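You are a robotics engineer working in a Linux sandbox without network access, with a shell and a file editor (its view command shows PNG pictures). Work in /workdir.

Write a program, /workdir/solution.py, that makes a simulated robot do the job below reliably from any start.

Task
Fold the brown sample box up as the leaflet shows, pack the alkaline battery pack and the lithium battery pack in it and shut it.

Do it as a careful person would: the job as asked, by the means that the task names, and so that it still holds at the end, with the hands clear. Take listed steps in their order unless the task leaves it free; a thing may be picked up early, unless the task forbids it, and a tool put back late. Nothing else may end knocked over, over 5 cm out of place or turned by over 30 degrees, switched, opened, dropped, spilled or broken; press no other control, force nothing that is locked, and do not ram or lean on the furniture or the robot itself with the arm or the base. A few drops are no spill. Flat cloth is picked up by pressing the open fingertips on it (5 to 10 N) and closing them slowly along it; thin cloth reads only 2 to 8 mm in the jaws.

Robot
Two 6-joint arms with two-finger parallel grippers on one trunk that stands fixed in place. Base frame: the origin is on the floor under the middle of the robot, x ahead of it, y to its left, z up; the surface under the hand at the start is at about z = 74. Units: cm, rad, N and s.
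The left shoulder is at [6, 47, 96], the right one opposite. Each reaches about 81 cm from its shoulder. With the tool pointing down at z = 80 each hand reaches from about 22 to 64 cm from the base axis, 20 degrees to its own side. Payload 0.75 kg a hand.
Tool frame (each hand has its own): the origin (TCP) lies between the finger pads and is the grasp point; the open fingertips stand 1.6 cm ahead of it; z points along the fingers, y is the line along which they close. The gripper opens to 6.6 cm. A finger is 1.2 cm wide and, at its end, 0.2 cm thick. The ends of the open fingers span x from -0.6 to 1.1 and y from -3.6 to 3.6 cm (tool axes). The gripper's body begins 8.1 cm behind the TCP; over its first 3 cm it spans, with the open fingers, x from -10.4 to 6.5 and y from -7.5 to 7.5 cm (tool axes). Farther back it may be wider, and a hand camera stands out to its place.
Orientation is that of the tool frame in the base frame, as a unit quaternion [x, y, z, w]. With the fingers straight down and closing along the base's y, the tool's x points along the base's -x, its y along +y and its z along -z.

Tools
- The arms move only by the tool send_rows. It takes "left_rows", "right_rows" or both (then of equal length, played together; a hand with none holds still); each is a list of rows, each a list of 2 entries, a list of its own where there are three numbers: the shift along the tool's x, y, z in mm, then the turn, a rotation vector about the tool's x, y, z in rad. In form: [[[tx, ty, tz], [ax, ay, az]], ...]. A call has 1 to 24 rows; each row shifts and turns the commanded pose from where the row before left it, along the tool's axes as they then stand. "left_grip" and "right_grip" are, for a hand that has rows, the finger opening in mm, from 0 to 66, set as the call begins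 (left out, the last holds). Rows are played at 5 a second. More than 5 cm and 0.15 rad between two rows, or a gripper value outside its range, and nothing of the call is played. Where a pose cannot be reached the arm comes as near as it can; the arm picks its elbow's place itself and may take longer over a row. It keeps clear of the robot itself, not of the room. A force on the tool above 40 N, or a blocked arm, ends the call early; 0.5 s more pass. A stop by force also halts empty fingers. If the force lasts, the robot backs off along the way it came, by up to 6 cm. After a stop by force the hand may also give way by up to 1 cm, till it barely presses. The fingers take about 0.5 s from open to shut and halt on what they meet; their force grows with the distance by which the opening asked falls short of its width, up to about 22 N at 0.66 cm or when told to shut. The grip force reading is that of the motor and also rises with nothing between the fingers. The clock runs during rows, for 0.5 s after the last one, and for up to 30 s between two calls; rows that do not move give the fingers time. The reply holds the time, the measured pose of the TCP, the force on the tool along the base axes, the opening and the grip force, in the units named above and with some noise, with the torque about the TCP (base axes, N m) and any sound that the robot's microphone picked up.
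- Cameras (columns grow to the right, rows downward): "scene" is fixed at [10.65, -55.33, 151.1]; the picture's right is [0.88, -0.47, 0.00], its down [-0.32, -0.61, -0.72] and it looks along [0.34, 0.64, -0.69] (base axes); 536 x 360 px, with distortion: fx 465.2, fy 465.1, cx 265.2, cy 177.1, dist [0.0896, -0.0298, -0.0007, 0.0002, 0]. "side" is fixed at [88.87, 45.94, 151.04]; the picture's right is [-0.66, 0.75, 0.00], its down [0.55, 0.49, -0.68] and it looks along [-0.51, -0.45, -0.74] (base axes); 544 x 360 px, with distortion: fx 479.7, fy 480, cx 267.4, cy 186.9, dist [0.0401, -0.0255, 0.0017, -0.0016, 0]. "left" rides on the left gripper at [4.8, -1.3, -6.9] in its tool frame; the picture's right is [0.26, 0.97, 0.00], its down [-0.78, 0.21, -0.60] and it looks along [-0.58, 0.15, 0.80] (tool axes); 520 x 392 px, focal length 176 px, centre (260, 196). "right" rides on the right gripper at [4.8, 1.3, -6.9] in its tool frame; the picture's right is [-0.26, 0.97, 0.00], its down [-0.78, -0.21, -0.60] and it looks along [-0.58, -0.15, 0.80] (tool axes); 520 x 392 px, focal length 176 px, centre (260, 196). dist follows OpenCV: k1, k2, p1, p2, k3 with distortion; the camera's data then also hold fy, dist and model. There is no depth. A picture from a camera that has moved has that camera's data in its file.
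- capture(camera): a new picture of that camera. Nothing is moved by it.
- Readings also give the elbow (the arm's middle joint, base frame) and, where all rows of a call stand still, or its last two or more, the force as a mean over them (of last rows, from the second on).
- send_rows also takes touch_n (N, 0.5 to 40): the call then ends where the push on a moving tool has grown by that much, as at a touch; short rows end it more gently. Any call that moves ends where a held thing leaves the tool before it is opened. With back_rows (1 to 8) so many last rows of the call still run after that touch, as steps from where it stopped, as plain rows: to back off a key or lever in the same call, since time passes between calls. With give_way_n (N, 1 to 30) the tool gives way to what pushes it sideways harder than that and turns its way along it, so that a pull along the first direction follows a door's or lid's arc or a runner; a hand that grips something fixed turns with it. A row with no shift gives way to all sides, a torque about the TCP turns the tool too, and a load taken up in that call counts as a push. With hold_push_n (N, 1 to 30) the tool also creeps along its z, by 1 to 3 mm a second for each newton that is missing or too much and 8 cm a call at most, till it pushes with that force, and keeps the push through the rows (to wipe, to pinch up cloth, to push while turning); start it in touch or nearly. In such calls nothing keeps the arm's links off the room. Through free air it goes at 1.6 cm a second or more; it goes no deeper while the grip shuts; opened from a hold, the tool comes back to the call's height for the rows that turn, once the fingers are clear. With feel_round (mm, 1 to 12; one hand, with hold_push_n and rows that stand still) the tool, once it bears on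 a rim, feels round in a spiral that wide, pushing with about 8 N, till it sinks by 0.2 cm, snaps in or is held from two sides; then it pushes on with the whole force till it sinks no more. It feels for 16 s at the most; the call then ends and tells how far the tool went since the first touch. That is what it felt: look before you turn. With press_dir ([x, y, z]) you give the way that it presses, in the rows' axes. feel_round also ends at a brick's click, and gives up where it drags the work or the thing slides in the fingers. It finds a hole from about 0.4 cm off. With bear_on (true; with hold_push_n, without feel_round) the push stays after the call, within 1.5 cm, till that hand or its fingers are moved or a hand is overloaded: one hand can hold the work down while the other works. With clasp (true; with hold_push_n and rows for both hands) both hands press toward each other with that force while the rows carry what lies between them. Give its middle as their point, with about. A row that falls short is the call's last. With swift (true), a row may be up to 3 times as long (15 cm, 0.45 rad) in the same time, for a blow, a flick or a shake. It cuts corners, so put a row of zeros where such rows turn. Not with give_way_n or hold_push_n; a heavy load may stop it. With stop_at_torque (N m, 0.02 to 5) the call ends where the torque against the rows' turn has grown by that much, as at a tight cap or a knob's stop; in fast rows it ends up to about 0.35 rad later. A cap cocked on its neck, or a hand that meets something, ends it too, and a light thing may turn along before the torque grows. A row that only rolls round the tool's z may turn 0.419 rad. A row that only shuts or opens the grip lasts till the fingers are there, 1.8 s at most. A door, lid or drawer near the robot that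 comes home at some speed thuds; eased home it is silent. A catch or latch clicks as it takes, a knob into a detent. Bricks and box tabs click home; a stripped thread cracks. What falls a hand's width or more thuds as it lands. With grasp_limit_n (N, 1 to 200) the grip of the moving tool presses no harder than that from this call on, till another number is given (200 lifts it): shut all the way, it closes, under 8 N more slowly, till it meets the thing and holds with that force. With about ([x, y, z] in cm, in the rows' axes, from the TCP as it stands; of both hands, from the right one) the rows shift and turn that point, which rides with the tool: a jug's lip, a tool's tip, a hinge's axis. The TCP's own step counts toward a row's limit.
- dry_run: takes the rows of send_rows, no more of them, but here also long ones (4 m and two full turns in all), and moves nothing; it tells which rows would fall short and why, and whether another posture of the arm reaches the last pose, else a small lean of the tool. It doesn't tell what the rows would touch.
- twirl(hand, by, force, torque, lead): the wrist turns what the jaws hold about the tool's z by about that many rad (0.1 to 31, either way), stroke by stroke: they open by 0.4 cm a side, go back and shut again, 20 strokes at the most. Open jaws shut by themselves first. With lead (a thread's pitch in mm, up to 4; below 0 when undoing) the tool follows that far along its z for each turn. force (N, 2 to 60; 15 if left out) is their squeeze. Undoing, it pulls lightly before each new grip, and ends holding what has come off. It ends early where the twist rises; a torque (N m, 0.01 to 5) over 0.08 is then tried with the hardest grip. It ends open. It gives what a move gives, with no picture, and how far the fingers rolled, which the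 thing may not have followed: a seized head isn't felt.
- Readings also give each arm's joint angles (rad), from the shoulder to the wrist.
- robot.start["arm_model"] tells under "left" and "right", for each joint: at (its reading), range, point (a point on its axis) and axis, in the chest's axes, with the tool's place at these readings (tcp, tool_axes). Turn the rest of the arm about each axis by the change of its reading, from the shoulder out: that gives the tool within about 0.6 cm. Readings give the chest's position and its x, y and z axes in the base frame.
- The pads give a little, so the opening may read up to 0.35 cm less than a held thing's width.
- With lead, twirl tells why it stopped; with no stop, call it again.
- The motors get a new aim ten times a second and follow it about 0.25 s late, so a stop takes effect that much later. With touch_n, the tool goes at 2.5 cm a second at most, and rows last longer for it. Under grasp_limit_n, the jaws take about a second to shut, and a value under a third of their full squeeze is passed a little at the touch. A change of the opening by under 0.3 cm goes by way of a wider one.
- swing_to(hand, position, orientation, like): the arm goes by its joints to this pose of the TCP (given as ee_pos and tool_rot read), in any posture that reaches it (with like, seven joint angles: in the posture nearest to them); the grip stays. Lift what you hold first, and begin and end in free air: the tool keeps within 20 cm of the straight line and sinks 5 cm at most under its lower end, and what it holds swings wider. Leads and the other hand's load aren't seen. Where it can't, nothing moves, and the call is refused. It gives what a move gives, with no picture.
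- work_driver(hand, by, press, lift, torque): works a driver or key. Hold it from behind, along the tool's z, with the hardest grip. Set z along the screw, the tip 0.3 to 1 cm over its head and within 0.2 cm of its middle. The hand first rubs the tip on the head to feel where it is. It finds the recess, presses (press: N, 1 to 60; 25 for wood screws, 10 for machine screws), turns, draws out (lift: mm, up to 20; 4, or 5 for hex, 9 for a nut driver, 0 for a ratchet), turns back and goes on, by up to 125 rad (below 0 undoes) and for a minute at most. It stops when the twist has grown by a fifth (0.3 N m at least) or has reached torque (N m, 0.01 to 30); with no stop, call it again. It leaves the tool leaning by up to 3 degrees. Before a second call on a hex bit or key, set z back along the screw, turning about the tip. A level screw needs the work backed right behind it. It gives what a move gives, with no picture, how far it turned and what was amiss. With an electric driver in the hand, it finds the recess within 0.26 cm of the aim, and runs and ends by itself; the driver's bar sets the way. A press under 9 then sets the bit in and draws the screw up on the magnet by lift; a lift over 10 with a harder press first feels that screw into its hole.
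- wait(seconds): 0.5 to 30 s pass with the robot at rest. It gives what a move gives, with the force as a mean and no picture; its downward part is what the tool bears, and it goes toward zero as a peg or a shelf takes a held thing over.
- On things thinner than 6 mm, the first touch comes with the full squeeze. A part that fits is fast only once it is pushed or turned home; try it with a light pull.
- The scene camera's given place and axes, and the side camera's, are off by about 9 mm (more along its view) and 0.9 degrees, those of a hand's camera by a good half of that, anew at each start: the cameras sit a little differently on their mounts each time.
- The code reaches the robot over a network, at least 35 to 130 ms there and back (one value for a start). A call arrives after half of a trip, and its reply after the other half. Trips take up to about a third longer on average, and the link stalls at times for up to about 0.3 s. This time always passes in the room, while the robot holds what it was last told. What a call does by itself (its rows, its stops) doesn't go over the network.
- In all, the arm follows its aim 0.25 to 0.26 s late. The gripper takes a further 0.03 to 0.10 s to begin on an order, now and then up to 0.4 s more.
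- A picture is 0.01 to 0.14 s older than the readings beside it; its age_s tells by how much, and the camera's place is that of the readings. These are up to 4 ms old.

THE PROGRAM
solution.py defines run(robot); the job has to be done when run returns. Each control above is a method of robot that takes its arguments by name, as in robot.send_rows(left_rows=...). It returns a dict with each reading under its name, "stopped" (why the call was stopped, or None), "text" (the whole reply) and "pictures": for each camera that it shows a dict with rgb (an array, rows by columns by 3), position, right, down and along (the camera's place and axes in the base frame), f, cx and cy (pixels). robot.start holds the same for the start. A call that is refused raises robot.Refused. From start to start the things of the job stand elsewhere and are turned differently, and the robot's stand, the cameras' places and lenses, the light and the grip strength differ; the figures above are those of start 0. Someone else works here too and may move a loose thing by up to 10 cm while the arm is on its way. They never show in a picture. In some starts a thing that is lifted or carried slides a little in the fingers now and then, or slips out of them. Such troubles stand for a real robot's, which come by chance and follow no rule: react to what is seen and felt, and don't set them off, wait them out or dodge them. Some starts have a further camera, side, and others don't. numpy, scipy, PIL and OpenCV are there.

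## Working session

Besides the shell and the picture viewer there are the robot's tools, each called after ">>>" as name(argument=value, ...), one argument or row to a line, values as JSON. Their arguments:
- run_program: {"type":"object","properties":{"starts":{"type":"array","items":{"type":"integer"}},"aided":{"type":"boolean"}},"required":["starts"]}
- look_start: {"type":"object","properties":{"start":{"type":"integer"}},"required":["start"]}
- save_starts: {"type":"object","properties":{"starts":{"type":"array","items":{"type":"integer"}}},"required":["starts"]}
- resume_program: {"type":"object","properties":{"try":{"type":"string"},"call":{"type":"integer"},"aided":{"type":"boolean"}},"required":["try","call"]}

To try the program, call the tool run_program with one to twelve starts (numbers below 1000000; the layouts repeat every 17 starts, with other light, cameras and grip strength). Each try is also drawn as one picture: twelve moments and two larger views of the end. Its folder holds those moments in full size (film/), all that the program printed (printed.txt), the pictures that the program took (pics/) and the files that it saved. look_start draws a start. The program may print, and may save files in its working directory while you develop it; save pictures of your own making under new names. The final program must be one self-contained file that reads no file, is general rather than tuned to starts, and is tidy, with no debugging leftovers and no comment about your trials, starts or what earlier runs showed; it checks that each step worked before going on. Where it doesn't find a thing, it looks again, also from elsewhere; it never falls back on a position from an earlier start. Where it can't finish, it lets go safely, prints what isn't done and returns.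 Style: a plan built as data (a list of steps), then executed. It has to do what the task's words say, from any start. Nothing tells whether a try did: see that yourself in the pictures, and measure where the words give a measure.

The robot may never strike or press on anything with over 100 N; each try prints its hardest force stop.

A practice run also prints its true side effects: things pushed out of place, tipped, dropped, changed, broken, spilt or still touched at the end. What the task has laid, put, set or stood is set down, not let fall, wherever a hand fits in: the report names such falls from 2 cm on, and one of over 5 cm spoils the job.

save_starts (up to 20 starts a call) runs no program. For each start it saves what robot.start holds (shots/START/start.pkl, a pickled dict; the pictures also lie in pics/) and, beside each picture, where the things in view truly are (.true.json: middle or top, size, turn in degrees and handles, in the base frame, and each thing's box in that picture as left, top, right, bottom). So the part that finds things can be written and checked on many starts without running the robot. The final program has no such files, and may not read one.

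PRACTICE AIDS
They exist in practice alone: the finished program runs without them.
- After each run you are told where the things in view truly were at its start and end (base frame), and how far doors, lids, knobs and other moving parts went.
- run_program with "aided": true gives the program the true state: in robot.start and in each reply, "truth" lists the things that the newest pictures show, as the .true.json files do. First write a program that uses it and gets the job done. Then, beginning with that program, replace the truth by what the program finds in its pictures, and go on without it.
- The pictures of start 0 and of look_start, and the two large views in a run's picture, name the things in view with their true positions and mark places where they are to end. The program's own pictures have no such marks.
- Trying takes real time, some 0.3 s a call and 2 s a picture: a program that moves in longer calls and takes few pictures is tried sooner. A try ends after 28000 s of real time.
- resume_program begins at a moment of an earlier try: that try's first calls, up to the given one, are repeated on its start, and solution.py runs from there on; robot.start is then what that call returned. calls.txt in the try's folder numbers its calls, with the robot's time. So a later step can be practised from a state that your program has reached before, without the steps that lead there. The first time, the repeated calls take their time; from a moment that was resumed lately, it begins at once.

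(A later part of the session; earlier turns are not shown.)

```bash
cd /workdir/dev; cat a_geom.py b_arm.py e_move.py
```

```text
"""Fold the sample box, pack both battery packs in it and shut it.

Lengths are in cm, hinge angles in degrees. The box frame has its origin on the
table under the middle of the box's floor, y toward the lid and z up.
"""
import cv2
import numpy as np
from scipy.ndimage import gaussian_filter, map_coordinates
from scipy.spatial.transform import Rotation

HANDS = ("left", "right")
TABLE_Z = 74.0
EX, EY, EZ = np.eye(3)


class Failed(Exception):
    """A step could not be done."""


# ---------------------------------------------------------------- geometry

def unit(v):
    v = np.asarray(v, float)
    return v / np.linalg.norm(v)


def skew(v):
    return np.array([[0, -v[2], v[1]], [v[2], 0, -v[0]], [-v[1], v[0], 0]])


def turn(rotvec):
    """Rotation matrix of a rotation vector."""
    k = skew(rotvec)
    a = np.linalg.norm(rotvec)
    if a < 1e-9:
        return np.eye(3) + k
    return np.eye(3) + np.sin(a) / a * k + (1 - np.cos(a)) / a ** 2 * k @ k


def rotvec_of(rot):
    return Rotation.from_matrix(rot).as_rotvec()


def pose(position=(0, 0, 0), rot=np.eye(3)):
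    t = np.eye(4)
    t[:3, :3], t[:3, 3] = rot, position
    return t


def inverse(t):
    return pose(-t[:3, :3].T @ t[:3, 3], t[:3, :3].T)


def apply(t, points):
    return np.asarray(points, float) @ t[:3, :3].T + t[:3, 3]


def about(point, rotvec):
    """The turn by rotvec about an axis through point."""
    rot = turn(rotvec)
    return pose(point - rot @ point, rot)


def nudge(six):
    return pose(six[:3], turn(six[3:]))


def gap(a, b):
    """Shift and turn that lead from pose a to pose b, along the outer axes."""
    return np.r_[b[:3, 3] - a[:3, 3], rotvec_of(b[:3, :3] @ a[:3, :3].T)]


def blend(a, b, share):
    d = gap(a, b) * share
    return pose(a[:3, 3] + d[:3], turn(d[3:]) @ a[:3, :3])


def sind(degrees):
    return np.sin(np.radians(degrees))


def cosd(degrees):
    return np.cos(np.radians(degrees))


# ---------------------------------------------------------------- the blank

CARD = 0.25
SIDE_X, END_Y, EAR_Y, WALL = 8.15, 7.65, 7.38, 3.7
TOP_Y, INNER_Y, LID_Y, FLAP_Y, WING_X = -11.35, -12.05, 11.35, 25.6, 7.8


def both_halves(half):
    return half + [(-x, y) for x, y in reversed(half)]


def blank_panels():
    """name -> (parent, point on the hinge, hinge axis, outline when flat)."""
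    panels = {
        "floor": (None, (0, 0), EX, both_halves([(SIDE_X, -END_Y), (SIDE_X, END_Y)])),
        "front": ("floor", (0, -END_Y), -EX, both_halves([(8.28, TOP_Y), (8.28, -END_Y)])),
        "top": ("front", (0, TOP_Y), -EX, both_halves([(7.88, INNER_Y), (7.93, TOP_Y)])),
        "inner": ("top", (0, INNER_Y), -EX, both_halves(
            [(2.75, -15.42), (2.9, -15.7), (6.1, -15.7), (6.25, -15.42), (7.63, -15.42), (7.88, INNER_Y)])),
        "back": ("floor", (0, END_Y), EX, both_halves([(8.25, END_Y), (8.25, LID_Y)])),
        "lid": ("back", (0, LID_Y), EX, both_halves([(WING_X, LID_Y), (WING_X, FLAP_Y)])),
        "flap": ("lid", (0, FLAP_Y), EX, both_halves([(7.33, FLAP_Y), (6.1, 28.5)])),
    }
    ear = [(8.47, EAR_Y), (11.73, EAR_Y), (11.73, 9.95), (10.72, 11.85), (8.47, 11.85)]
    wing = [(WING_X, 12.05), (8.4, 12.15), (9.2, 12.7), (10.1, 13.75), (10.7, 15.0),
            (10.7, 23.85), (WING_X, 25.0)]
    for s in (1, -1):
        side = [(SIDE_X, -EAR_Y), (11.9, -EAR_Y), (11.9, EAR_Y), (SIDE_X, EAR_Y)]
        panels["side", s] = ("floor", (s * SIDE_X, 0), -s * EY, [(s * x, y) for x, y in side])
        panels["wing", s] = ("lid", (s * WING_X, 0), -s * EY, [(s * x, y) for x, y in wing])
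        for e in (1, -1):
            panels["ear", s, e] = (("side", s), (0, e * EAR_Y), e * EX, [(s * x, e * y) for x, y in ear])
    return panels


PANELS = blank_panels()
NAMES = list(PANELS)
HINGES = NAMES[1:]
SLOTS = [[(s * x, y) for x, y in ((2.68, -7.13), (6.33, -7.13), (6.33, -6.65), (2.68, -6.65))] for s in (1, -1)]


def hinge_point(name):
    return np.array([*PANELS[name][1], CARD / 2])


def panel_poses(angles):
    """Where each panel is carried from its flat place, in the box frame."""
    poses = {"floor": np.eye(4)}
    for name in HINGES:
        parent, _, axis, _ = PANELS[name]
        poses[name] = poses[parent] @ about(hinge_point(name), np.radians(angles.get(name, 0)) * axis)
    return poses


def lineage(name):
    """The hinges between the floor and this panel."""
    return [] if name == "floor" else lineage(PANELS[name][0]) + [name]


# ---------------------------------------------------------------- the arms

JOINTS = [0, 1, 3, 4, 5, 6]
TIP_X, TIP_Z, TIP_HALF = 0.39, 1.6, 0.5


class Chain:
    """Kinematics of one arm, as its motors read."""

    def __init__(self, start, hand):
        model = start["arm_model"][hand]
        chest = pose(start["chest position"], Rotation.from_matrix(np.transpose(start["chest axes"])).as_matrix())
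        self.at = np.array(model["at"])[JOINTS]
        self.low, self.high = np.array(model["range"])[JOINTS].T
        self.points = apply(chest, np.array(model["point"])[JOINTS])
        self.axes = np.array([unit(a) for a in np.array(model["axis"])[JOINTS]]) @ chest[:3, :3].T
        self.tool = chest @ pose(model["tcp"], Rotation.from_matrix(np.transpose(model["tool_axes"])).as_matrix())

    def links(self, q):
        """The tool's pose, and each joint's place and axis."""
        t, points, axes = np.eye(4), [], []
        for point, axis, angle in zip(self.points, self.axes, q - self.at):
            points.append(apply(t, point))
            axes.append(t[:3, :3] @ axis)
            t = t @ about(point, axis * angle)
        return t @ self.tool, np.array(points), np.array(axes)

    def forward(self, q):
        return self.links(q)[0]

    def weight_levers(self, q):
        """How hard the arm's own weight bears on each joint; about 1 at the shoulder at full reach."""
        tool, points, axes = self.links(q)
        middles = (points[1] + points[2]) / 2, (points[2] + points[4]) / 2, (points[4] + tool[:3, 3]) / 2
        levers = np.zeros(6)
        for middle, last in zip(middles, (1, 2, 5)):
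            levers[:last + 1] += (np.cross(middle - points, -EZ) * axes).sum(1)[:last + 1] / 120
        return levers

    def solve(self, target, q):
        """Joint angles near q for a tool pose, and by how much they miss it."""
        scale = np.array([1, 1, 1, 20, 20, 20])
        for _ in range(60):
            tool, points, axes = self.links(q)
            miss = gap(tool, target) * scale
            if np.linalg.norm(miss) < 0.005:
                break
            jac = np.hstack([np.cross(axes, tool[:3, 3] - points), 20 * axes]).T
            step = np.linalg.solve(jac.T @ jac + 0.5 * np.eye(6), jac.T @ miss)
            q = np.clip(q + step * min(1, 0.3 / np.abs(step).max()), self.low + 0.06, self.high - 0.06)
        return q, np.linalg.norm(miss)


# ---------------------------------------------------------------- moving

STIFFNESS = np.array([150, 265, 230, 40, 50, 30]) * 100.0    # N cm / rad
FRICTION = np.radians([0.2, 0.35, 0.58, 0.3, 0.33, 0.3])
LOADED_FRICTION = np.radians([0, 1.0, 0, 0, 0, 0])
DROOP = np.radians([0, 1.4, 0.9, 0, 0, 0])


class Aim:
    """A pose that a tool is to truly reach, at so many cm a row, pressing with a force (N, base axes)."""

    def __init__(self, tool, pace=3.0, press=(0, 0, 0), by_joints=False):
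        self.tool, self.pace, self.press, self.by_joints = tool, pace, np.array(press, float), by_joints


class Arm:
    """Turns aims into rows, leading each joint by the angle that its friction holds it back."""

    def __init__(self, world, hand, q):
        self.world, self.hand, self.chain = world, hand, world.chains[hand]
        self.lag = np.zeros((2, 6))
        self.restart(q, self.chain.forward(q))

    def restart(self, q, command):
        self.q, self.command, self.way, self.press = q, command, np.zeros(6), np.zeros(3)

    def lead(self, q, way, press):
        levers = self.chain.weight_levers(q)
        tool, points, axes = self.chain.links(q)
        torque = np.cross(axes, apply(tool, [TIP_X, 0, TIP_Z]) - points) @ press
        learnt = (self.lag[0] * (1 - way) + self.lag[1] * (1 + way)) / 2
        return way * (FRICTION + LOADED_FRICTION * np.abs(levers)) - DROOP * levers + learnt + torque / STIFFNESS

    def posture(self, tool):
        """The readings for a tool pose, with the elbow up and the wrist bent down, and the miss."""
        heading = np.arctan2(*(tool[:2, 3] - self.chain.points[0, :2])[::-1])
        roll = (heading - np.arctan2(*-tool[1::-1, 0]) + np.pi) % (2 * np.pi) - np.pi
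        sign = self.chain.axes[0, 2]
        guess = np.array([sign * heading, 0.3, 1.2, 0, 1.4, sign * np.clip(roll, -2.6, 2.6)])
        return self.world.readings_for(self.hand, tool, guess)

    def stations(self, aims, q):
        """The joint readings and force for each row along the aims."""
        here, press, out = self.world.tool(self.hand, q), self.press, []
        for aim in aims:
            d = gap(here, aim.tool)
            if aim.by_joints:
                goal, miss = self.posture(aim.tool)
                if miss > 0.3:
                    raise Failed(f"the {self.hand} hand cannot reach {np.round(aim.tool[:3, 3], 1)}")
                count = int(max(np.linalg.norm(d[:3]) / aim.pace, np.abs(goal - q).max() / 0.125)) + 1
                out += [(p, aim.press) for p in np.linspace(q, goal, count + 1)[1:]]
                here, press, q = aim.tool, aim.press, goal
                continue
            count = int(np.ceil(max(np.linalg.norm(d[:3]) / aim.pace, np.linalg.norm(d[3:]) / min(0.11, 0.1 * aim.pace),
                                    np.linalg.norm(aim.press - press) / 4, 0.5)))
            for share in np.arange(1, count + 1) / count:
                q, miss = self.world.readings_for(self.hand, blend(here, aim.tool, share), q)
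                if miss > 0.3:
                    raise Failed(f"the {self.hand} hand cannot reach {np.round(aim.tool[:3, 3], 1)}")
                out.append((q, press + share * (aim.press - press)))
            here, press = aim.tool, aim.press
        return out

    def commands(self, stations, q):
        """The commanded poses that bring the arm from readings q through the stations."""
        out, way = [], self.way
        for target, press in stations:
            way = np.clip(way + (target - q) / 0.001, -1, 1)
            q = target
            out.append((self.chain.forward(q + self.lead(q, way, press)), q, way, press))
        return out

    def learn(self, before, q):
        """Take in how far the joints that just ran freely have fallen short."""
        ran = (np.abs(self.way) == 1) & ((q - before) * self.way > 0.004)
        short = np.clip(self.q - q, -0.01, 0.01) * ran
        self.lag += 0.5 * short * np.array([self.way < 0, self.way > 0])


def row_between(a, b):
    step = inverse(a) @ b
    return [(10 * step[:3, 3]).tolist(), rotvec_of(step[:3, :3]).tolist()]


class Rig:
    """The robot, driven by true poses."""

    def __init__(self, robot):
        self.robot = robot
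        self.world = World(robot.start)
        self.read(robot.start)
        self.arms = {hand: Arm(self.world, hand, self.joints[hand]) for hand in HANDS}

    def read(self, reply):
        self.reply = reply
        self.joints = {hand: np.array(reply[hand + "_joint angles"])[JOINTS] for hand in HANDS}
        self.widths = {hand: reply[hand + "_gripper_width"] for hand in HANDS}

    def tool(self, hand):
        return self.world.tool(hand, self.joints[hand])

    def measured(self, hand):
        return pose(self.reply[hand + "_ee_pos"], Rotation.from_quat(self.reply[hand + "_tool_rot"]).as_matrix())

    def wait(self, seconds):
        self.read(self.robot.wait(seconds=seconds))

    def view(self, camera):
        return View(camera, self.robot.capture(camera=camera)["pictures"][camera], self.joints, self.widths)

    def swing(self, hand, target):
        """Go through free air by the joints; afterwards the commanded pose is known."""
        arm = self.arms[hand]
        q, _ = arm.posture(target)
        command = arm.chain.forward(q)
        self.read(self.robot.swing_to(hand=hand, position=command[:3, 3].tolist(),
                                      orientation=Rotation.from_matrix(command[:3, :3]).as_quat().tolist(),
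                                      like=np.insert(q, 2, 0).tolist()))
        arm.restart(q, command)

    def move(self, aims, grips=None, free=False, **options):
        """Play {hand: [Aim, ...]} together; grips gives {hand: opening in cm}."""
        grips = grips or {}
        plans = {}
        for hand, path in aims.items():
            arm, q = self.arms[hand], self.joints[hand]
            plans[hand] = arm.commands(arm.stations(path, q), q)
        last = {hand: self.arms[hand].command for hand in plans}
        rows = []
        for i in range(max(len(plan) for plan in plans.values())):
            states = {hand: plan[min(i, len(plan) - 1)] for hand, plan in plans.items()}
            steps = [gap(last[hand], states[hand][0]) for hand in plans]
            count = int(max(max(np.linalg.norm(d[:3]) / 4.8, np.linalg.norm(d[3:]) / 0.145) for d in steps)) + 1
            for share in np.arange(1, count + 1) / count:
                rows.append({hand: (blend(last[hand], s[0], share), *s[1:]) for hand, s in states.items()})
            last = {hand: state[0] for hand, state in states.items()}
        for first in range(0, len(rows), 24):
            call, before = dict(options), self.joints
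            for hand in plans:
                arm = self.arms[hand]
                call[hand + "_rows"] = []
                for row in rows[first:first + 24]:
                    call[hand + "_rows"].append(row_between(arm.command, row[hand][0]))
                    arm.command, arm.q, arm.way, arm.press = row[hand]
                if hand in grips:
                    call[hand + "_grip"] = 10 * grips[hand]
            self.read(self.robot.send_rows(**call))
            trouble = self.reply["stopped"] or ("out of reach" in self.reply["text"] and "out of reach")
            if trouble:
                for hand in plans:
                    self.arms[hand].restart(self.joints[hand], self.measured(hand))
                raise Failed(f"a move was stopped: {trouble}")
            for hand in plans if free else ():
                self.arms[hand].learn(before[hand], self.joints[hand])
```

```bash
cd /workdir/dev; cat g_hands.py h_steps.py xlib.py x8.py rec.py
```

```text
# ---------------------------------------------------------------- working at the box

PAD_X, PAD_HALF = 0.15, 0.75
HOLD = 18.0
NONE = np.zeros(3)


def tilt(lean):
    return turn(np.radians(np.cross(EZ, lean)))


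class Stance:
    """How a hand stands: the side that its camera is on, the degrees by which it leans back from the camera
    and over to a side, its opening, and the side of the finger whose tip is meant."""

    def __init__(self, camera, back=0.0, over=NONE, width=0.0, finger=NONE):
        x = unit(camera)
        self.rot = tilt(over) @ tilt(-back * x) @ np.column_stack([x, np.cross(x, EZ), -EZ])
        self.width = width
        self.tip = np.array([PAD_X, np.sign(self.rot[:, 1] @ finger) * width / 2, TIP_Z])

    def tool_at(self, point):
        return pose(point + PAD_HALF * abs(self.rot[2, 0]) * EZ - self.rot @ self.tip, self.rot)

    def point_of(self, tool):
        return apply(tool, self.tip) - PAD_HALF * abs(tool[2, 0]) * EZ


class Lever:
    """A flat stretch of card that turns about one hinge, cut across at a place along that hinge."""

    def __init__(self, hinge, length, station=0.0):
        axis = PANELS[hinge][2]
        self.hinge, self.length, self.out = hinge, length, np.cross(EZ, axis)
        self.pivot = hinge_point(hinge) + station * np.abs(axis)

    def ray(self, angle):
        return cosd(angle) * self.out + sind(angle) * EZ

    def edge(self, angle):
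        return self.pivot + self.length * self.ray(angle)


class Hands:
    """The two hands' moves in the box frame. The bow hand works at the front wall, the stern hand at the lid."""

    def __init__(self, rig):
        self.rig, self.world = rig, rig.world
        self.bow, self.stern = HANDS if np.cos(self.world.part("box")[5]) < 0 else HANDS[::-1]
        self.near = EX if self.bow == "left" else -EX
        self.inward = {self.bow: EY, self.stern: -EY}
        self.holding = {}

    def aim(self, stance, point, pace=3.0, press=NONE, by_joints=False):
        box = self.world.box()
        return Aim(box @ stance.tool_at(np.array(point, float)), pace, box[:3, :3] @ press, by_joints)

    def touch(self, hand, point, pace=3.0, press=NONE, by_joints=False):
        """An aim for the shut fingertips at a point in the base frame, leaning as far as the reach needs."""
        inward = (self.world.chains[hand].points[0] - point) * [1, 1, 0]
        lean = np.clip(2.8 * (np.linalg.norm(inward) - 53), 0, 42)
        return Aim(Stance(inward, -lean).tool_at(point), pace, press, by_joints)

    def where(self, hand, stance):
        return stance.point_of(inverse(self.world.box()) @ self.rig.tool(hand))

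    def follow(self, hand, *aims, width=None, free=False):
        self.rig.move({hand: aims}, None if width is None else {hand: width}, free=free)

    def rise(self, hand, height):
        """Aims that take the push off a hand where it is and lift its fingertips to a height."""
        tool = self.rig.tool(hand)
        now = apply(tool, [PAD_X, 0, TIP_Z])[2] - TABLE_Z
        self.holding.pop(hand, None)
        if now > height - 0.5:
            return []
        clear = pose(max(4.5 - now, 0) * EZ) @ tool
        return [Aim(tool, 1.0), Aim(clear, 2.0), Aim(clear @ pose((height - max(now, 4.5)) / tool[2, 2] * EZ))]

    def come(self, hand, stance, point, height=9.0):
        """Bring a hand over the walls to a point in free air."""
        point = np.array(point, float)
        above = point + stance.rot[:, 2] * max(height - point[2], 0) / stance.rot[2, 2]
        self.follow(hand, *self.rise(hand, height), self.aim(stance, above, 4.0, by_joints=True), free=False)
        self.follow(hand, self.aim(stance, point), width=stance.width, free=True)

    def stand_aside(self, hand, y, height=10.0):
        self.come(hand, Stance(self.inward[hand], 25, width=self.rig.widths[hand]), (0, y, height), height)

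    def hold(self, hand, x, y, width=6.0, back=25.0, surface=CARD):
        """Pin the card to the table with the open fingertips."""
        if hand in self.holding and tuple(self.holding[hand][1][:2]) == (x, y):
            return
        stance, point = Stance(self.inward[hand], back, width=width), np.array([x, y, surface])
        self.come(hand, stance, (x, y, 5))
        self.look(hand)
        self.follow(hand, self.aim(stance, point + 0.8 * EZ, 2.0), self.aim(stance, point, 0.5),
                    self.aim(stance, point, 0.5, -HOLD * EZ))
        self.holding[hand] = stance, point

    def slide(self, hand, distance):
        """Draw the box along the table with the hand that holds it, till it is that far ahead of the robot."""
        shift = distance - self.world.box()[0, 3]
        if abs(shift) > 1.0:
            tool = pose(shift * EX) @ self.rig.tool(hand)
            self.follow(hand, Aim(self.rig.tool(hand), 1.0, -10 * EZ), Aim(tool, 1.0, 4 * np.sign(shift) * EX - 10 * EZ),
                        Aim(tool, 1.0, -HOLD * EZ))
            self.world.x[self.world.index["box"][0]] += shift
            self.world.box_may_have_moved(0.7, 0.04)

    def braced(self, hand, *aims):
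        """Follow aims while the other hand holds against half of their last push."""
        holder = self.bow if hand == self.stern else self.stern
        brace = self.aim(*self.holding[holder])
        brace.press = -0.5 * aims[-1].press * [1, 1, 0] - HOLD * EZ
        self.rig.move({hand: aims, holder: [brace]})

    def stroke(self, hand, stance, lever, start, top, push, torque):
        """Set a finger's pad against a panel's edge and carry the edge up its arc by friction.

        Gives the aims that lead back along the arc."""
        reach = np.interp(start, (0, 90), (0.8, 1.3))
        depth = min(lever.edge(start)[2], 1.0)
        touch = lever.edge(start) - depth * EZ
        low = -5 * EZ if start < 10 else NONE
        self.follow(hand, self.aim(stance, touch + reach * lever.out + EZ, 2.0),
                    self.aim(stance, touch + reach * lever.out, 0.5, low))
        self.braced(hand, self.aim(stance, touch, 0.4, low - push * lever.out))
        off = self.where(hand, stance) - touch
        drift = np.clip(off @ lever.out, -0.8, 0.3) * lever.out + np.clip(off[2], -0.5, 0.2) * EZ * (start < 10)

        def station(angle, bearing):
            ray, across = lever.ray(angle), lever.ray(angle + 90)
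            press = np.interp(angle - start, (0, 15), (0, torque * np.interp(angle, (40, 90), (1, 0.6)))) / lever.length
            press = press * across - push * np.interp(angle, (30, 60), (1, 0)) * ray
            tip = lever.edge(angle) - depth * lever.ray(max(angle, 80)) + drift
            pace = lever.length * np.interp(angle, (20, 60), (0.08, 0.16))
            return self.aim(stance, tip, pace if bearing else 2 * pace, press * bearing)

        count = int((top - start) / 9) + 2
        self.braced(hand, *[station(a, 1) for a in np.linspace(start, top, count)[1:]])
        return [station(a, 0) for a in np.linspace(top, 0.4 * top, count // 3 + 2)]
# ---------------------------------------------------------------- the steps

class Job(Hands):

    def measure_room(self):
        """The blank as it lies shows where the table is free: how far ahead its near and far side are worked."""
        ahead = apply(self.world.box(), EDGE_POINTS)[:, 0]
        self.room = {1: np.clip(ahead.min() + 13, 38, 41.5), -1: min(38, ahead.max() - 16.5)}

    def angle(self, hinge):
        return self.world.angles()[hinge]

    def centre_blank(self):
        for _ in range(3):
            spots = {hand: min((np.array([x, y, CARD]) for x in (0, -5, 5)),
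                               key=lambda spot: max(abs(apply(self.world.box(), spot)[0] - 38), 6))
                     for hand, y in ((self.bow, -10), (self.stern, 19))}
            goal = self.bench()
            miss = gap(self.world.box(), goal)
            if np.linalg.norm(miss[:2]) < 1.8 and abs(miss[5]) < 0.06:
                return
            for hand, spot in spots.items():
                self.follow(hand, *self.rise(hand, 9), self.touch(hand, apply(self.world.box(), spot + 7 * EZ), 4.0, by_joints=True),
                            width=0)
                self.look(hand)
            start = self.world.box()
            down = -10 * EZ
            self.rig.move({hand: [self.touch(hand, apply(start, spot + EZ), 2.0), self.touch(hand, apply(start, spot), 0.5),
                                  self.touch(hand, apply(start, spot), 0.5, down)] for hand, spot in spots.items()})
            count = int(np.linalg.norm(miss[:2]) + 25 * abs(miss[5])) // 2 + 2
            stages = [blend(start, goal, share) for share in np.arange(1, count + 1) / count]
            self.rig.move({hand: [self.touch(hand, apply(stage, spot), 5.0, down + 4 * unit(apply(goal, spot) - apply(start, spot)))
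                                  for stage in stages] for hand, spot in spots.items()})
            self.rig.move({hand: self.rise(hand, 9) for hand in HANDS})
            self.world.place_box(*goal[:2, 3], rotvec_of(goal[:3, :3])[2], 1.0, 0.05)
            self.look(self.bow)
            self.look(self.stern)
        raise Failed("the blank does not come to the place where both hands reach it")

    def bench(self):
        return pose((self.room[-1], 2 * self.near[0], TABLE_Z), turn(np.pi * EZ * (self.bow == "left")))

    def fold(self, hand, stance, lever, top, enough, push=10.0, torque=26.0, dwell=4.0):
        """Lift a flat panel, overfold it so that its crease takes a set, and let it spring back."""
        for _ in range(5):
            start = self.angle(lever.hinge)
            if start >= enough:
                return
            self.come(hand, stance, lever.edge(start) + lever.out + 4.5 * EZ)
            self.look(hand)
            if start < 10:
                self.braced(hand, *self.stroke(hand, stance, lever, 0, 40, push, torque))
                start = 14
            back = self.stroke(hand, stance, lever, start, top, 0.6 * push, torque)
            self.rig.wait(dwell)
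            self.braced(hand, *back, self.aim(stance, lever.edge(0.4 * top) + lever.out + 5 * EZ))
            self.look(hand, lever.hinge, 0.62 * (top - 10))
        raise Failed(f"the {lever.hinge} does not stay up")

    def raise_side(self, s):
        self.hold(self.stern, 0, 2.5)
        self.slide(self.stern, self.room[s])
        lever = Lever(("side", s * int(self.near[0])), 3.75, -3.2)
        self.fold(self.bow, Stance(-EY, -25, 6 * lever.out, 6.4, lever.out), lever, 135, 72)

    def turn_ear(self, s, e):
        room, s = self.room[s], s * int(self.near[0])
        ear = ("ear", s, e)
        hand, holder = (self.bow, self.stern) if e < 0 else (self.stern, self.bow)
        if holder not in self.holding:
            self.stand_aside(hand, 9 * e)
            self.hold(holder, 0, -2.5 * e, width=5.0)
        self.slide(holder, min(room, 38))
        top = 145

        def ray(angle):
            return cosd(angle) * e * EY - sind(angle) * s * EX

        def station(angle, height=1.3, press=0.0):
            stance = Stance(self.near, 0, np.interp(angle, (0, 90, 140), (8, 0, -15)) * s * EX + 20 * e * EY)
            pivot = np.array([s * (SIDE_X + 1.5 * cosd(self.angle(("side", s)))), e * EAR_Y, height])
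            return stance, pivot + 3.2 * ray(angle - 12), 0.8, press * ray(angle + 90)

        for _ in range(4):
            start = self.angle(ear)
            if start >= 75:
                return
            stance, point = station(start - 25, 6)[:2]
            self.come(hand, stance, point)
            self.look(hand)
            self.follow(hand, self.aim(*station(start - 25)[:2], 1.5),
                        *[self.aim(*station(a, press=2)) for a in np.arange(top, start, -15)[::-1]])
            self.rig.wait(4)
            self.follow(hand, *[self.aim(*station(a)) for a in (top - 20, 100, 75)], self.aim(*station(70, 7)[:2], 2.0))
            self.look(hand, ear, 85)
        raise Failed(f"the {ear} does not stay in")

    def raise_front(self):
        self.stand_aside(self.bow, -14)
        self.hold(self.stern, 0, 4.0, width=4.0, back=30)
        lever = Lever("front", 7.77)
        self.fold(self.bow, Stance(self.near, 0, 12 * lever.out, 4.5, lever.out), lever, 90, 40, push=7, torque=28)
def mkstance(d):
    a = Stance(EX); a.__dict__.update(d); return a
class Dev(Job):
    """aided job: hinge angles from the truth"""
    def __init__(s, robot):
        s.r = robot
        if RESUME:
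            st = pickle.loads(base64.b64decode(RESUME)); robot.start = dict(st['start'], **{k: v for k, v in robot.start.items() if k != 'pictures'})
            rig = Rig(robot); rig.world.x, rig.world.cov = st['x'], st['cov']; robot.base = st['call']; robot.truth = dict(st['truth'], **robot.truth)
            for h in HANDS: rig.arms[h].__dict__.update(st[h])
            Job.__init__(s, rig); s.holding = st.get('holding', {}); s.done = st.get('done', 0); s.room = st['room']; s.holding = {h: (mkstance(a), p) for h, (a, p) in s.holding.items()}
            return
        rig = Rig(robot); w = s.world = rig.world; s.done = 0
        w.place_box(*true_box(robot.truth), 0.1, 0.006)
        Job.__init__(s, rig)
        vs = {c: View(c, p, rig.joints, rig.widths) for c, p in robot.start['pictures'].items()}
        for h in HANDS: say('mount', calibrate_mount(w, vs[h]))
        for c in vs: s.fit(vs[c])
        for h in HANDS: rig.swing(h, rig.tool(h))
        s.measure_room(); say(s.room)
    def mark(s, name):
        st = dict(s.r.start); st['pictures'] = {c: {k: v for k, v in p.items() if k != 'rgb'} for c, p in st['pictures'].items()}
        d = {'start': st, 'x': s.world.x.copy(), 'cov': s.world.cov.copy(), 'call': s.r.base + len(s.r.log) - 1, 'truth': dict(s.r.truth), 'holding': {h: (dict(a.__dict__), p) for h, (a, p) in s.holding.items()}, 'room': s.room, 'done': s.done}
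        for h in HANDS: d[h] = {k: np.copy(v) for k, v in s.rig.arms[h].__dict__.items() if isinstance(v, np.ndarray)}
        s.r.notes['mark', name] = d; say('MARK', name, d['call'])
    def sync(s):
        for n, t in s.r.fresh.items():
            if n in TRUE_NAME and 'now' in t: s.world.expect(TRUE_NAME[n], t['now'], .5)
    def fit(s, v):
        w = s.world; prior = (w.x.copy(), w.cov.copy()); s.sync()
        if '' in s.r.fresh:
            t = true_box(s.r.fresh); b = w.part('box')
            if np.hypot(t[0] - b[0], t[1] - b[1]) > 1.5 or abs(np.sin(t[2] - b[5])) > .08: say('  REPLACED', b); w.place_box(*t, .5, .02)
        w.box_may_have_moved(.4, .02)
        x, cov, sh = fit_box(w, v)
        if sh > .5: w.x, w.cov = x, cov
        s.r.notes[len(s.r.log) - 1] = (w.x.copy(), w.cov.copy(), prior)
        say('   look', v.camera, '%.2f %.1f %.1f %.2f %.1f' % (sh, *w.part('box')[:3], np.degrees(w.part('box')[5])), s.r.state())
    def look(s, hand, hinge=None, guess=None):
        s.fit(s.rig.view(hand))
    def snap(s, *cams):
        for c in cams:
            if c in s.r.start['pictures']: s.rig.view(c); s.r.notes[len(s.r.log) - 1] = (s.world.x.copy(), s.world.cov.copy())
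    def follow(s, hand, *aims, **kw):
        Job.follow(s, hand, *aims, **kw)
        if not kw.get('free') and not aims[-1].by_joints: s.tell(hand, aims)
    def braced(s, hand, *aims):
        Job.braced(s, hand, *aims); s.tell(hand, aims)
    def tell(s, hand, aims):
        B = s.world.box(); tip = lambda t: apply(inverse(B) @ t, [PAD_X, 0, TIP_Z]); a = aims[-1]
        say(' ', hand[0], '%.1f %.1f %.1f e %.1f %.1f %.1f F %.0f %.0f %.0f' % (*tip(a.tool), *(tip(s.rig.tool(hand)) - tip(a.tool)), *(B[:3, :3].T @ s.rig.reply[hand + '_ft_force'])), s.r.state())
    def steps(s, plan):
        for i, (f, a) in enumerate(plan):
            if i < s.done: continue
            say('STEP', i, f.__name__, a); f(s, *a); s.done = i + 1; s.mark(str(i + 1))
def run(robot):
    robot = Rec(robot)
    try: run2(Dev(robot))
    except Exception: say(traceback.format_exc()); print(traceback.format_exc()[-120:])
    finally: robot.save()
PLAN = [(Job.centre_blank, ()), (Job.raise_side, (-1,)), (Job.raise_side, (1,))] + [(Job.turn_ear, a) for a in ((1, -1), (-1, -1), (-1, 1), (1, 1))] + [(Job.raise_front, ())]
def run2(s):
    s.steps(PLAN); s.snap('scene', 'side')
import pickle, traceback, builtins, base64
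RESUME = None
np.set_printoptions(precision=2, suppress=True, linewidth=200)
LOGF = open('log.txt', 'w')
def say(*a):
    builtins.print(*a, file=LOGF, flush=True)
class Rec:
    """development wrapper: logs every call"""
    def __init__(s, robot):
        s._r = robot; s.start = robot.start; s.Refused = robot.Refused; s.log = [('start', {}, s._slim(robot.start))]; s.notes = {}; s.truth = {}; s.clock = 0; s.base = 0; s._t(robot.start)
    def _t(s, r):
        s.clock = r.get('clock', s.clock)
        s.fresh = {t['name'].replace('brown sample box', '').strip(): t for t in r.get('truth', [])}
        s.truth.update(s.fresh)
    def _slim(s, r):
        o = {k: v for k, v in r.items() if k not in ('pictures',)}
        o['pictures'] = {c: dict(p) for c, p in r.get('pictures', {}).items()}
        for p in o['pictures'].values():
            p['rgb'] = cv2.imencode('.png', p['rgb'])[1]
        return o
    def __getattr__(s, n):
        def f(**kw):
            r = getattr(s._r, n)(**kw); s.log.append((n, kw, s._slim(r))); s._t(r); return r
        return f
    def save(s):
        pickle.dump({'log': s.log, 'notes': s.notes}, open('log.pkl', 'wb'))
    def state(s):
        T = s.fresh
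        a = ' '.join('%s=%.0f' % (''.join(w[0] for w in n.split()) + n[-1] * (n[-4:] == 'flap'), t['now']) for n, t in sorted(T.items()) if 'now' in t and abs(t['now']) > 1.5)
        x = T.get('')
        return '#%d t%.0f %s | %s' % (s.base + len(s.log) - 1, s.clock, x and '%.1f %.1f %.0f%s' % (*x['centre'][:2], x['yaw'], ' tilt%s' % x['tilt'] if x['tilt'] else ''), a)
TRUE_NAME = {'front wall': 'front', 'wall top': 'top', 'inner wall': 'inner', 'back wall': 'back', 'lid': 'lid', 'lid flap': 'flap'}
for _n, _s in (('right', 1), ('left', -1)):
    TRUE_NAME.update({_n + ' side': ('side', _s), _n + ' lid wing': ('wing', _s), _n + ' front ear': ('ear', _s, -1), _n + ' back ear': ('ear', _s, 1)})
def true_box(T):
    t = T['']; yaw = np.radians(t['yaw']); c = np.array(t['centre'][:2])
    return c[0], c[1], yaw
```

```bash
cd /workdir/dev; cat c_world.py d_fit.py
```

```text
# ---------------------------------------------------------------- what the robot knows

def hand_camera_mount(hand):
    s = 1 if hand == "right" else -1
    right, along = unit([-0.2567 * s, 0.9665, 0]), unit([-0.5772, -0.1534 * s, 0.8021])
    down = unit(np.cross(along, right))
    return pose([4.75, 1.3 * s, -6.93], np.column_stack([np.cross(down, along), down, along]))


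class View:
    """One picture, with its lens and the arm's readings when it was taken."""

    def __init__(self, camera, picture, joints, widths):
        self.camera, self.lens, self.joints, self.widths = camera, picture, joints, widths
        self.rgb = picture["rgb"].astype(np.float32)
        self.size = np.array(self.rgb.shape[1::-1])
        self.grey = gaussian_filter(self.rgb.mean(2), 0.7)
        self.warmth = gaussian_filter(self.rgb[..., 0] - self.rgb[..., 2], 0.7)

    def pixels(self, points):
        """Pixels of points that are given in the camera's frame."""
        lens = self.lens
        depth = np.maximum(points[..., 2], 0.3)
        x, y = points[..., 0] / depth, points[..., 1] / depth
        if "dist" in lens:
            k1, k2, p1, p2, k3 = lens["dist"]
            r = np.minimum(x * x + y * y, 1.5)
            g = 1 + r * (k1 + r * (k2 + r * k3))
            x, y = x * g + 2 * p1 * x * y + p2 * (r + 2 * x * x), y * g + p1 * (r + 2 * y * y) + 2 * p2 * x * y
        return np.stack([lens["cx"] + lens["f"] * x, lens["cy"] + lens.get("fy", lens["f"]) * y], -1)

    def inside(self, pixels, margin=3):
        return ((pixels > margin) & (pixels < self.size - 1 - margin)).all(-1)


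def sample(image, pixels):
    return map_coordinates(image, [pixels[..., 1], pixels[..., 0]], order=1, mode="nearest")


class World:
    """A Kalman filter over the arms' and cameras' errors, the box's pose and its hinges."""

    def __init__(self, start):
        self.chains = {hand: Chain(start, hand) for hand in HANDS}
        self.fixed = {name: pose(p["position"], Rotation.from_matrix(
            np.column_stack([p["right"], p["down"], p["along"]])).as_matrix())
            for name, p in start["pictures"].items() if name not in HANDS}
        spreads = {"box": [5, 5, 0.15, 0.001, 0.001, 0.3], "hinges": [0.2] * len(HINGES),
                   "jitter": [0.05] * 3 + [0.002] * 3}
        for hand in HANDS:
            spreads[hand, "offsets"] = [0.025, 0.02, 0.02, 0.05, 0.04, 0.05]
            spreads[hand, "sag"] = [1e-4, 0.015, 0.015, 0.02, 0.02, 1e-4]
            spreads[hand] = [0.4, 0.4, 0.6] + [0.007] * 3
        for name in self.fixed:
            spreads[name] = [0.7, 0.7, 1.2] + [0.012] * 3
        ends = np.cumsum([len(s) for s in spreads.values()])
        self.index = {key: np.arange(end - len(s), end) for (key, s), end in zip(spreads.items(), ends)}
        self.spreads = spreads
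        self.x = np.zeros(ends[-1])
        self.cov = np.diag(np.concatenate(list(spreads.values())) ** 2)

    def reset(self, index, values, spreads):
        self.x[index] = values
        self.cov[index, :] = self.cov[:, index] = 0
        self.cov[index, index] = np.square(spreads)

    def place_box(self, x, y, yaw, shift=3.0, twist=0.15):
        self.reset(self.index["box"][[0, 1, 5]], [x, y, yaw], [shift, shift, twist])

    def box_may_have_moved(self, shift, twist):
        index = self.index["box"][[0, 1, 5]]
        self.cov[index, index] += np.square([shift, shift, twist])

    def expect(self, name, angle, spread):
        self.reset(self.index["hinges"][[HINGES.index(name)]], [angle], [spread])

    def part(self, key, x=None):
        return (self.x if x is None else x)[self.index[key]]

    def angles(self, x=None):
        return dict(zip(HINGES, self.part("hinges", x)))

    def box(self, x=None):
        b = self.part("box", x)
        return pose(b[:3] + TABLE_Z * EZ, turn([b[3], b[4], 0]) @ turn(b[5] * EZ))

    def joint_errors(self, hand, q, x=None):
        return self.part((hand, "offsets"), x) + self.part((hand, "sag"), x) * self.chains[hand].weight_levers(q)

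    def tool(self, hand, q, x=None):
        """Where the tool truly is at these readings."""
        return self.chains[hand].forward(q + self.joint_errors(hand, q, x))

    def readings_for(self, hand, target, q):
        """The readings, near q, at which the tool truly is at target, and the miss."""
        errors = self.joint_errors(hand, q)
        true, miss = self.chains[hand].solve(target, q + errors)
        return true - self.joint_errors(hand, true - errors), miss

    def mount(self, hand, x=None):
        return hand_camera_mount(hand) @ nudge(self.part(hand, x))

    def camera(self, view, x=None):
        name = view.camera
        if name in HANDS:
            t = self.tool(name, view.joints[name], x) @ self.mount(name, x)
        else:
            t = self.fixed[name] @ nudge(self.part(name, x))
        return t @ nudge(self.part("jitter", x))

    def step(self, x, jac, residuals, weights):
        """One Gauss-Newton step from x, with the filter's state as the prior."""
        info = jac.T @ (jac * weights[:, None])
        cov = np.linalg.solve(np.eye(len(x)) + self.cov @ info, self.cov)
        return self.x + cov @ (info @ (x - self.x) - jac.T @ (weights * residuals)), (cov + cov.T) / 2


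def finger_edges(width):
    """Points on the fingers' outline as the hand camera sees it, their tangents, and a point within."""
    points, tangents, within = [], [], []
    for s in (1, -1):
        near = np.array([TIP_X + TIP_HALF, s * (width / 2 - 0.04), TIP_Z])
        far = near - 2 * TIP_HALF * EX
        up_near, up_far = np.array([0.189, s * 0.477, -1]), np.array([-0.332, s * 0.084, -1])
        for a, b in ((0.8 * near + 0.2 * far, 0.2 * near + 0.8 * far), (near + 0.3 * up_near, near + 2.2 * up_near),
                     (far + 0.3 * up_far, far + 2.8 * up_far)):
            points += list(np.linspace(a, b, 10))
            tangents += [b - a] * 10
            within += [(near + far + up_near + up_far) / 2] * 10
    return np.array(points), np.array(tangents), np.array(within)


def edge_normals(view, to_camera, points, tangents, outward):
    """Pixels of edge points, and the edges' normals in the picture."""
    pixels = view.pixels(apply(to_camera, points))
    along = view.pixels(apply(to_camera, points + 0.02 * tangents)) - pixels
    normals = along[:, ::-1] * [1, -1] / (np.linalg.norm(along, axis=1)[:, None] + 1e-9)
    out = view.pixels(apply(to_camera, points + 0.02 * outward)) - pixels
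    return pixels, normals * np.where((out * normals).sum(1) < 0, -1, 1)[:, None]


def calibrate_mount(world, view):
    """Find how a hand camera sits on its gripper from the open fingers in its picture."""
    hand = view.camera
    points, tangents, within = finger_edges(view.widths[hand])
    light = gaussian_filter(view.rgb.max(2), 0.6)
    shade = np.log(light + 25)
    to_camera = inverse(hand_camera_mount(hand))
    _, normals = edge_normals(view, to_camera, points, tangents, points - within)
    sideways = np.arange(-1.6, 1.6, 0.08)
    shifts = np.stack(np.meshgrid(sideways, sideways, np.arange(-2, 2.1, 0.25)), -1).reshape(-1, 3)
    pixels = view.pixels(apply(to_camera, points) - shifts[:, None])
    contrast = sample(shade, pixels + 2.5 * normals) - sample(shade, pixels - 2.5 * normals)
    x = world.x.copy()
    x[world.index[hand][:3]] = shifts[np.minimum(contrast, 0.5).mean(1).argmax()]
    for reach in (6, 4, 3, 2, 2):
        pixels, normals = edge_normals(view, inverse(world.mount(hand, x)), points, tangents, points - within)
        offsets = np.arange(-reach, reach + 0.01, 0.1)
        line = pixels[:, None] + normals[:, None] * offsets[:, None]
        rise = sample(light, line + normals[:, None]) - sample(light, line - normals[:, None])
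        miss = -offsets[rise.argmax(1)]
        jac = np.zeros((len(points), len(x)))
        for i in world.index[hand]:
            moved = view.pixels(apply(inverse(world.mount(hand, x + 1e-4 * (np.arange(len(x)) == i))), points))
            jac[:, i] = ((moved - pixels) * normals).sum(1) / 1e-4
        found = rise.max(1) > 10
        x, cov = world.step(x, jac, miss, found / (1 + (3 * miss / reach) ** 2) / 0.7 ** 2)
    if np.mean(found & (np.abs(miss) < 0.8)) < 0.7:
        return False
    world.x, world.cov = x, cov
    return True


# ---------------------------------------------------------------- seeing the box

GRID = 20


def flat_labels():
    """A map of the flat blank: which panel lies at each place, or -1."""
    labels = np.full((50 * GRID, 28 * GRID), -1, np.int32)
    for i, outline in [(i, PANELS[n][3]) for i, n in enumerate(NAMES)] + [(-1, slot) for slot in SLOTS]:
        corners = np.round(((np.array(outline) + [14, 18]) * GRID - 0.5) * 16).astype(np.int32)
        cv2.fillPoly(labels, [corners], i, shift=4)
    return labels


LABELS = flat_labels()


def label_at(points):
    cells = np.clip(np.nan_to_num((points[..., :2] + [14, 18]) * GRID), 0, [28 * GRID - 1, 50 * GRID - 1]).astype(int)
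    return LABELS[cells[..., 1], cells[..., 0]]


def blank_edges():
    """Points along all panels' edges: place, tangent, outward way, panel, and the panel joined there or -1."""
    rows = []
    for i, name in enumerate(NAMES):
        for outline in [PANELS[name][3]] + (SLOTS if name == "floor" else []):
            corners = np.c_[np.array(outline, float), np.zeros(len(outline))]
            for a, b in zip(corners, np.roll(corners, -1, 0)):
                count = int(np.linalg.norm(b - a) / 0.4)
                for share in (np.arange(count) + 0.5) / max(count, 1) if count > 1 else ():
                    point, tangent = a + share * (b - a), unit(b - a)
                    out = np.cross(tangent, EZ)
                    out = -out if label_at(point + 0.1 * out) == i else out
                    rows.append((point, tangent, out, i, label_at(point + 0.1 * out)))
    return [np.array(column) for column in zip(*rows)]


EDGE_POINTS, EDGE_TANGENTS, EDGE_OUT, EDGE_PANEL, EDGE_JOINED = blank_edges()
CARRIED_BY = np.array([[hinge in lineage(name) for hinge in HINGES] for name in NAMES])


def first_hit(poses, eye, points):
    """For rays from the eye through points: the first panel hit (or -1), and how far along (1 at the point)."""
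    panel, share = np.full(len(points), -1), np.full(len(points), np.inf)
    for i, name in enumerate(NAMES):
        back = inverse(poses[name])
        origin, rays = apply(back, eye), (points - eye) @ back[:3, :3].T
        face = CARD if origin[2] > CARD / 2 else 0
        t = (face - origin[2]) / np.where(np.abs(rays[:, 2]) < 1e-9, 1e-9, rays[:, 2])
        hit = (t > 0) & (t < share) & (label_at(origin + t[:, None] * rays) == i)
        panel[hit], share[hit] = i, t[hit]
    return panel, share


def gripper_hulls(width):
    """Convex pieces that cover a gripper, in its tool frame: two fingers, the body and its bracket."""
    def slab(xs, ys, z):
        return [(x, y, z) for x in xs for y in ys]
    fingers = [slab((-0.15, 0.9), (s * width / 2, s * (width / 2 + 0.2)), TIP_Z)
               + slab((-2.3, 2.1), (s * width / 2, s * (width / 2 + 2.8)), -4.0)
               + slab((-2.3, 2.1), (s * width / 2, s * (width / 2 + 2.8)), -8.1) for s in (1, -1)]
    body = slab((-4, 4), (-7.5, 7.5), -8.1) + slab((-4, 4), (-7.5, 7.5), -11) + slab((-4, 4), (-3, 3), -22)
    bracket = slab((-10.4, -4), (-2.5, 2.5), -7.5) + slab((-10.4, -4), (-2.5, 2.5), -13)
    return [np.array(piece) for piece in fingers + [body, bracket]]


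def robot_mask(world, view, margin=4):
    """The part of a picture that the grippers and forearms may cover."""
    mask = np.zeros(view.grey.shape, np.uint8)
    to_camera = inverse(world.camera(view))
    cube = np.array([(x, y, z) for x in (-1, 1) for y in (-1, 1) for z in (-1, 1)])
    for hand in HANDS:
        hulls = gripper_hulls(view.widths[hand])
        if hand == view.camera:
            pieces = [apply(inverse(world.mount(hand)), hull) for hull in hulls[:2]]
        else:
            tool = to_camera @ world.tool(hand, view.joints[hand])
            joints = apply(to_camera, world.chains[hand].links(view.joints[hand])[1])
            pieces = [apply(tool, hull) for hull in hulls]
            pieces += [np.vstack([joints[a] + 3.5 * cube, joints[b] + 3.5 * cube]) for a, b in ((1, 2), (2, 4))]
        for piece in pieces:
            dense = np.concatenate([(piece[:, None] * t + piece * (1 - t)).reshape(-1, 3) for t in (0, 0.15, 0.3, 0.5)])
            dense = dense[dense[:, 2] > 1]
            if len(dense):
                outline = cv2.convexHull(np.clip(view.pixels(dense), -3000, 3000).round().astype(np.int32))
                cv2.fillConvexPoly(mask, outline, 1)
    return cv2.dilate(mask, np.ones((2 * margin + 1,) * 2))


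class Edges:
    """The box's edges that a view should show in a given state."""

    def __init__(self, world, view, x, mask, only=None):
        self.view, self.mask = view, mask
        self.to_camera = inverse(world.camera(view, x)) @ world.box(x)
        self.poses = poses = panel_poses(world.angles(x))
        eye = inverse(self.to_camera)[:3, 3]
        stack = np.array([poses[name] for name in NAMES])
        height = ((eye - stack[:, :3, 3]) * stack[:, :3, 2]).sum(1) - CARD / 2
        keep = EDGE_JOINED < EDGE_PANEL
        if only is not None:
            keep &= CARRIED_BY[EDGE_PANEL, HINGES.index(only)] & (EDGE_JOINED != NAMES.index(PANELS[only][0]))
        panel, joined = EDGE_PANEL[keep], EDGE_JOINED[keep]
        rots = stack[panel, :3, :3]
        flat = EDGE_POINTS[keep] + CARD * (height[panel] > 0)[:, None] * EZ
        points, tangents, out = (np.einsum("nij,nj->ni", rots, v) for v in (flat, EDGE_TANGENTS[keep], EDGE_OUT[keep]))
        points += stack[panel, :3, 3]
        pixels, normals = edge_normals(view, self.to_camera, points, tangents, out)
        distance = np.linalg.norm(points - eye, axis=1)
        depth = apply(self.to_camera, points)[:, 2]
        across = np.cross(tangents, (points - eye) / distance[:, None])
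        across *= np.sign((across * out).sum(1))[:, None] / (np.linalg.norm(across, axis=1)[:, None] + 1e-9)
        beyond, beyond_at = first_hit(poses, eye, points + 0.2 * across)
        front_at = first_hit(poses, eye, points - 0.05 * across)[1]
        seen = (depth > 3) & view.inside(pixels) & (sample(mask, pixels) == 0)
        seen &= (np.minimum(front_at, beyond_at) > 1 - 0.6 / distance)
        bend = (rots[:, :, 2] * stack[joined, :3, 2]).sum(1)
        crease = (joined >= 0) & (bend > cosd(12)) & (height[panel] > 0)
        kind = np.where(crease, CREASE, np.where(beyond < 0, OUTLINE, SEAM))
        self.points, self.pixels, self.normals, self.panel, self.kind, self.depth = (
            a[seen] for a in (points, pixels, normals, panel, kind, depth))

    def strength(self, offsets):
        """How well the picture shows each edge at these offsets along its normal; 1 is barely."""
        view, normals = self.view, self.normals[:, None]
        line = self.pixels[:, None] + normals * offsets[:, None]
        step = np.abs(sample(view.grey, line - normals) - sample(view.grey, line + normals))
        brown = sample(view.warmth, line - 2.5 * normals) > 0.33 * (sample(view.grey, line - 2.5 * normals) + 10)
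        outline = (sample(view.warmth, line - normals) - sample(view.warmth, line + normals)) * brown
        wide = np.clip(0.3 * view.lens["f"] / self.depth, 1.5, 6)[:, None, None] * normals
        valley = np.minimum(sample(view.grey, line - wide), sample(view.grey, line + wide)) - sample(view.grey, line)
        kind = self.kind[:, None]
        strength = np.where(kind == OUTLINE, outline / 9, np.where(kind == CREASE, valley / 3, step / 5))
        return strength * view.inside(line) * (sample(self.mask, line) == 0)

    def jacobian(self, world, x):
        """How each edge moves along its normal with the state."""
        view, jac = self.view, np.zeros((len(self.points), len(x)))
        in_camera = apply(self.to_camera, self.points)
        pull = np.stack([((view.pixels(in_camera + 1e-3 * e) - self.pixels) * self.normals).sum(1) / 1e-3
                         for e in np.eye(3)], 1) @ self.to_camera[:3, :3]
        wrench = np.c_[pull, np.cross(self.points, pull)]
        keys = ["box", "jitter", view.camera] + [(view.camera, k) for k in ("offsets", "sag") if view.camera in HANDS]
        back = inverse(self.to_camera)
        for i in np.concatenate([world.index[key] for key in keys]):
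            y = x + 1e-5 * (np.arange(len(x)) == i)
            moved = back @ inverse(world.camera(view, y)) @ world.box(y)
            jac[:, i] = wrench @ np.r_[moved[:3, 3], moved[2, 1], moved[0, 2], moved[1, 0]] / 1e-5
        for k, name in enumerate(HINGES):
            t = self.poses[name]
            axis = t[:3, :3] @ PANELS[name][2]
            twist = np.r_[np.cross(apply(t, hinge_point(name)), axis), axis] * np.pi / 180
            jac[:, world.index["hinges"][k]] = wrench @ twist * CARRIED_BY[self.panel, k]
        return jac


OUTLINE, CREASE, SEAM = range(3)


def fit_box(world, view, x=None):
    """Fit the model to a picture. Gives the state, its covariance and the share of the edges that were found."""
    world.reset(world.index["jitter"], 0, world.spreads["jitter"])
    mask = robot_mask(world, view)
    x = world.x.copy() if x is None else x
    cov, share = world.cov, 0.0
    for limit in (30, 24, 16, 10, 6, 4, 3, 2.5):
        edges = Edges(world, view, x, mask)
        if len(edges.points) < 25:
            return x, cov, 0.0
        jac = edges.jacobian(world, x)
        doubt = np.sqrt(np.einsum("ni,ij,nj->n", jac, world.cov, jac))
        reach = np.clip(2.5 * doubt, 2.5, limit)
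        offsets = np.arange(-limit, limit + 0.01, 0.25)
        strength = np.minimum(edges.strength(offsets), np.inf if limit < 8 else 4)
        strength = strength * (np.abs(offsets) <= reach[:, None]) * (1 - 0.4 * (offsets / reach[:, None]) ** 2 * (limit > 4))
        miss = -offsets[strength.argmax(1)]
        found = (strength.max(1) > 1) & (np.abs(miss) < reach - 0.2) & ((edges.kind == OUTLINE) | (reach < 8))
        spread = np.hypot(1.2, 0.15 * view.lens["f"] / edges.depth) * np.where(edges.kind == OUTLINE, 1, 1.5)
        residuals = miss
        for _ in range(3):
            weights = found / spread ** 2 / (1 + (residuals / np.maximum(reach / 4, 0.8)) ** 2)
            new, cov = world.step(x, jac, miss, weights)
            residuals = miss + jac @ (new - x)
        x = new
        sure = edges.kind == OUTLINE
        share = (found & (np.abs(residuals) < 1.5))[sure].sum() / max(sure.sum(), 20)
    return x, cov, share
```

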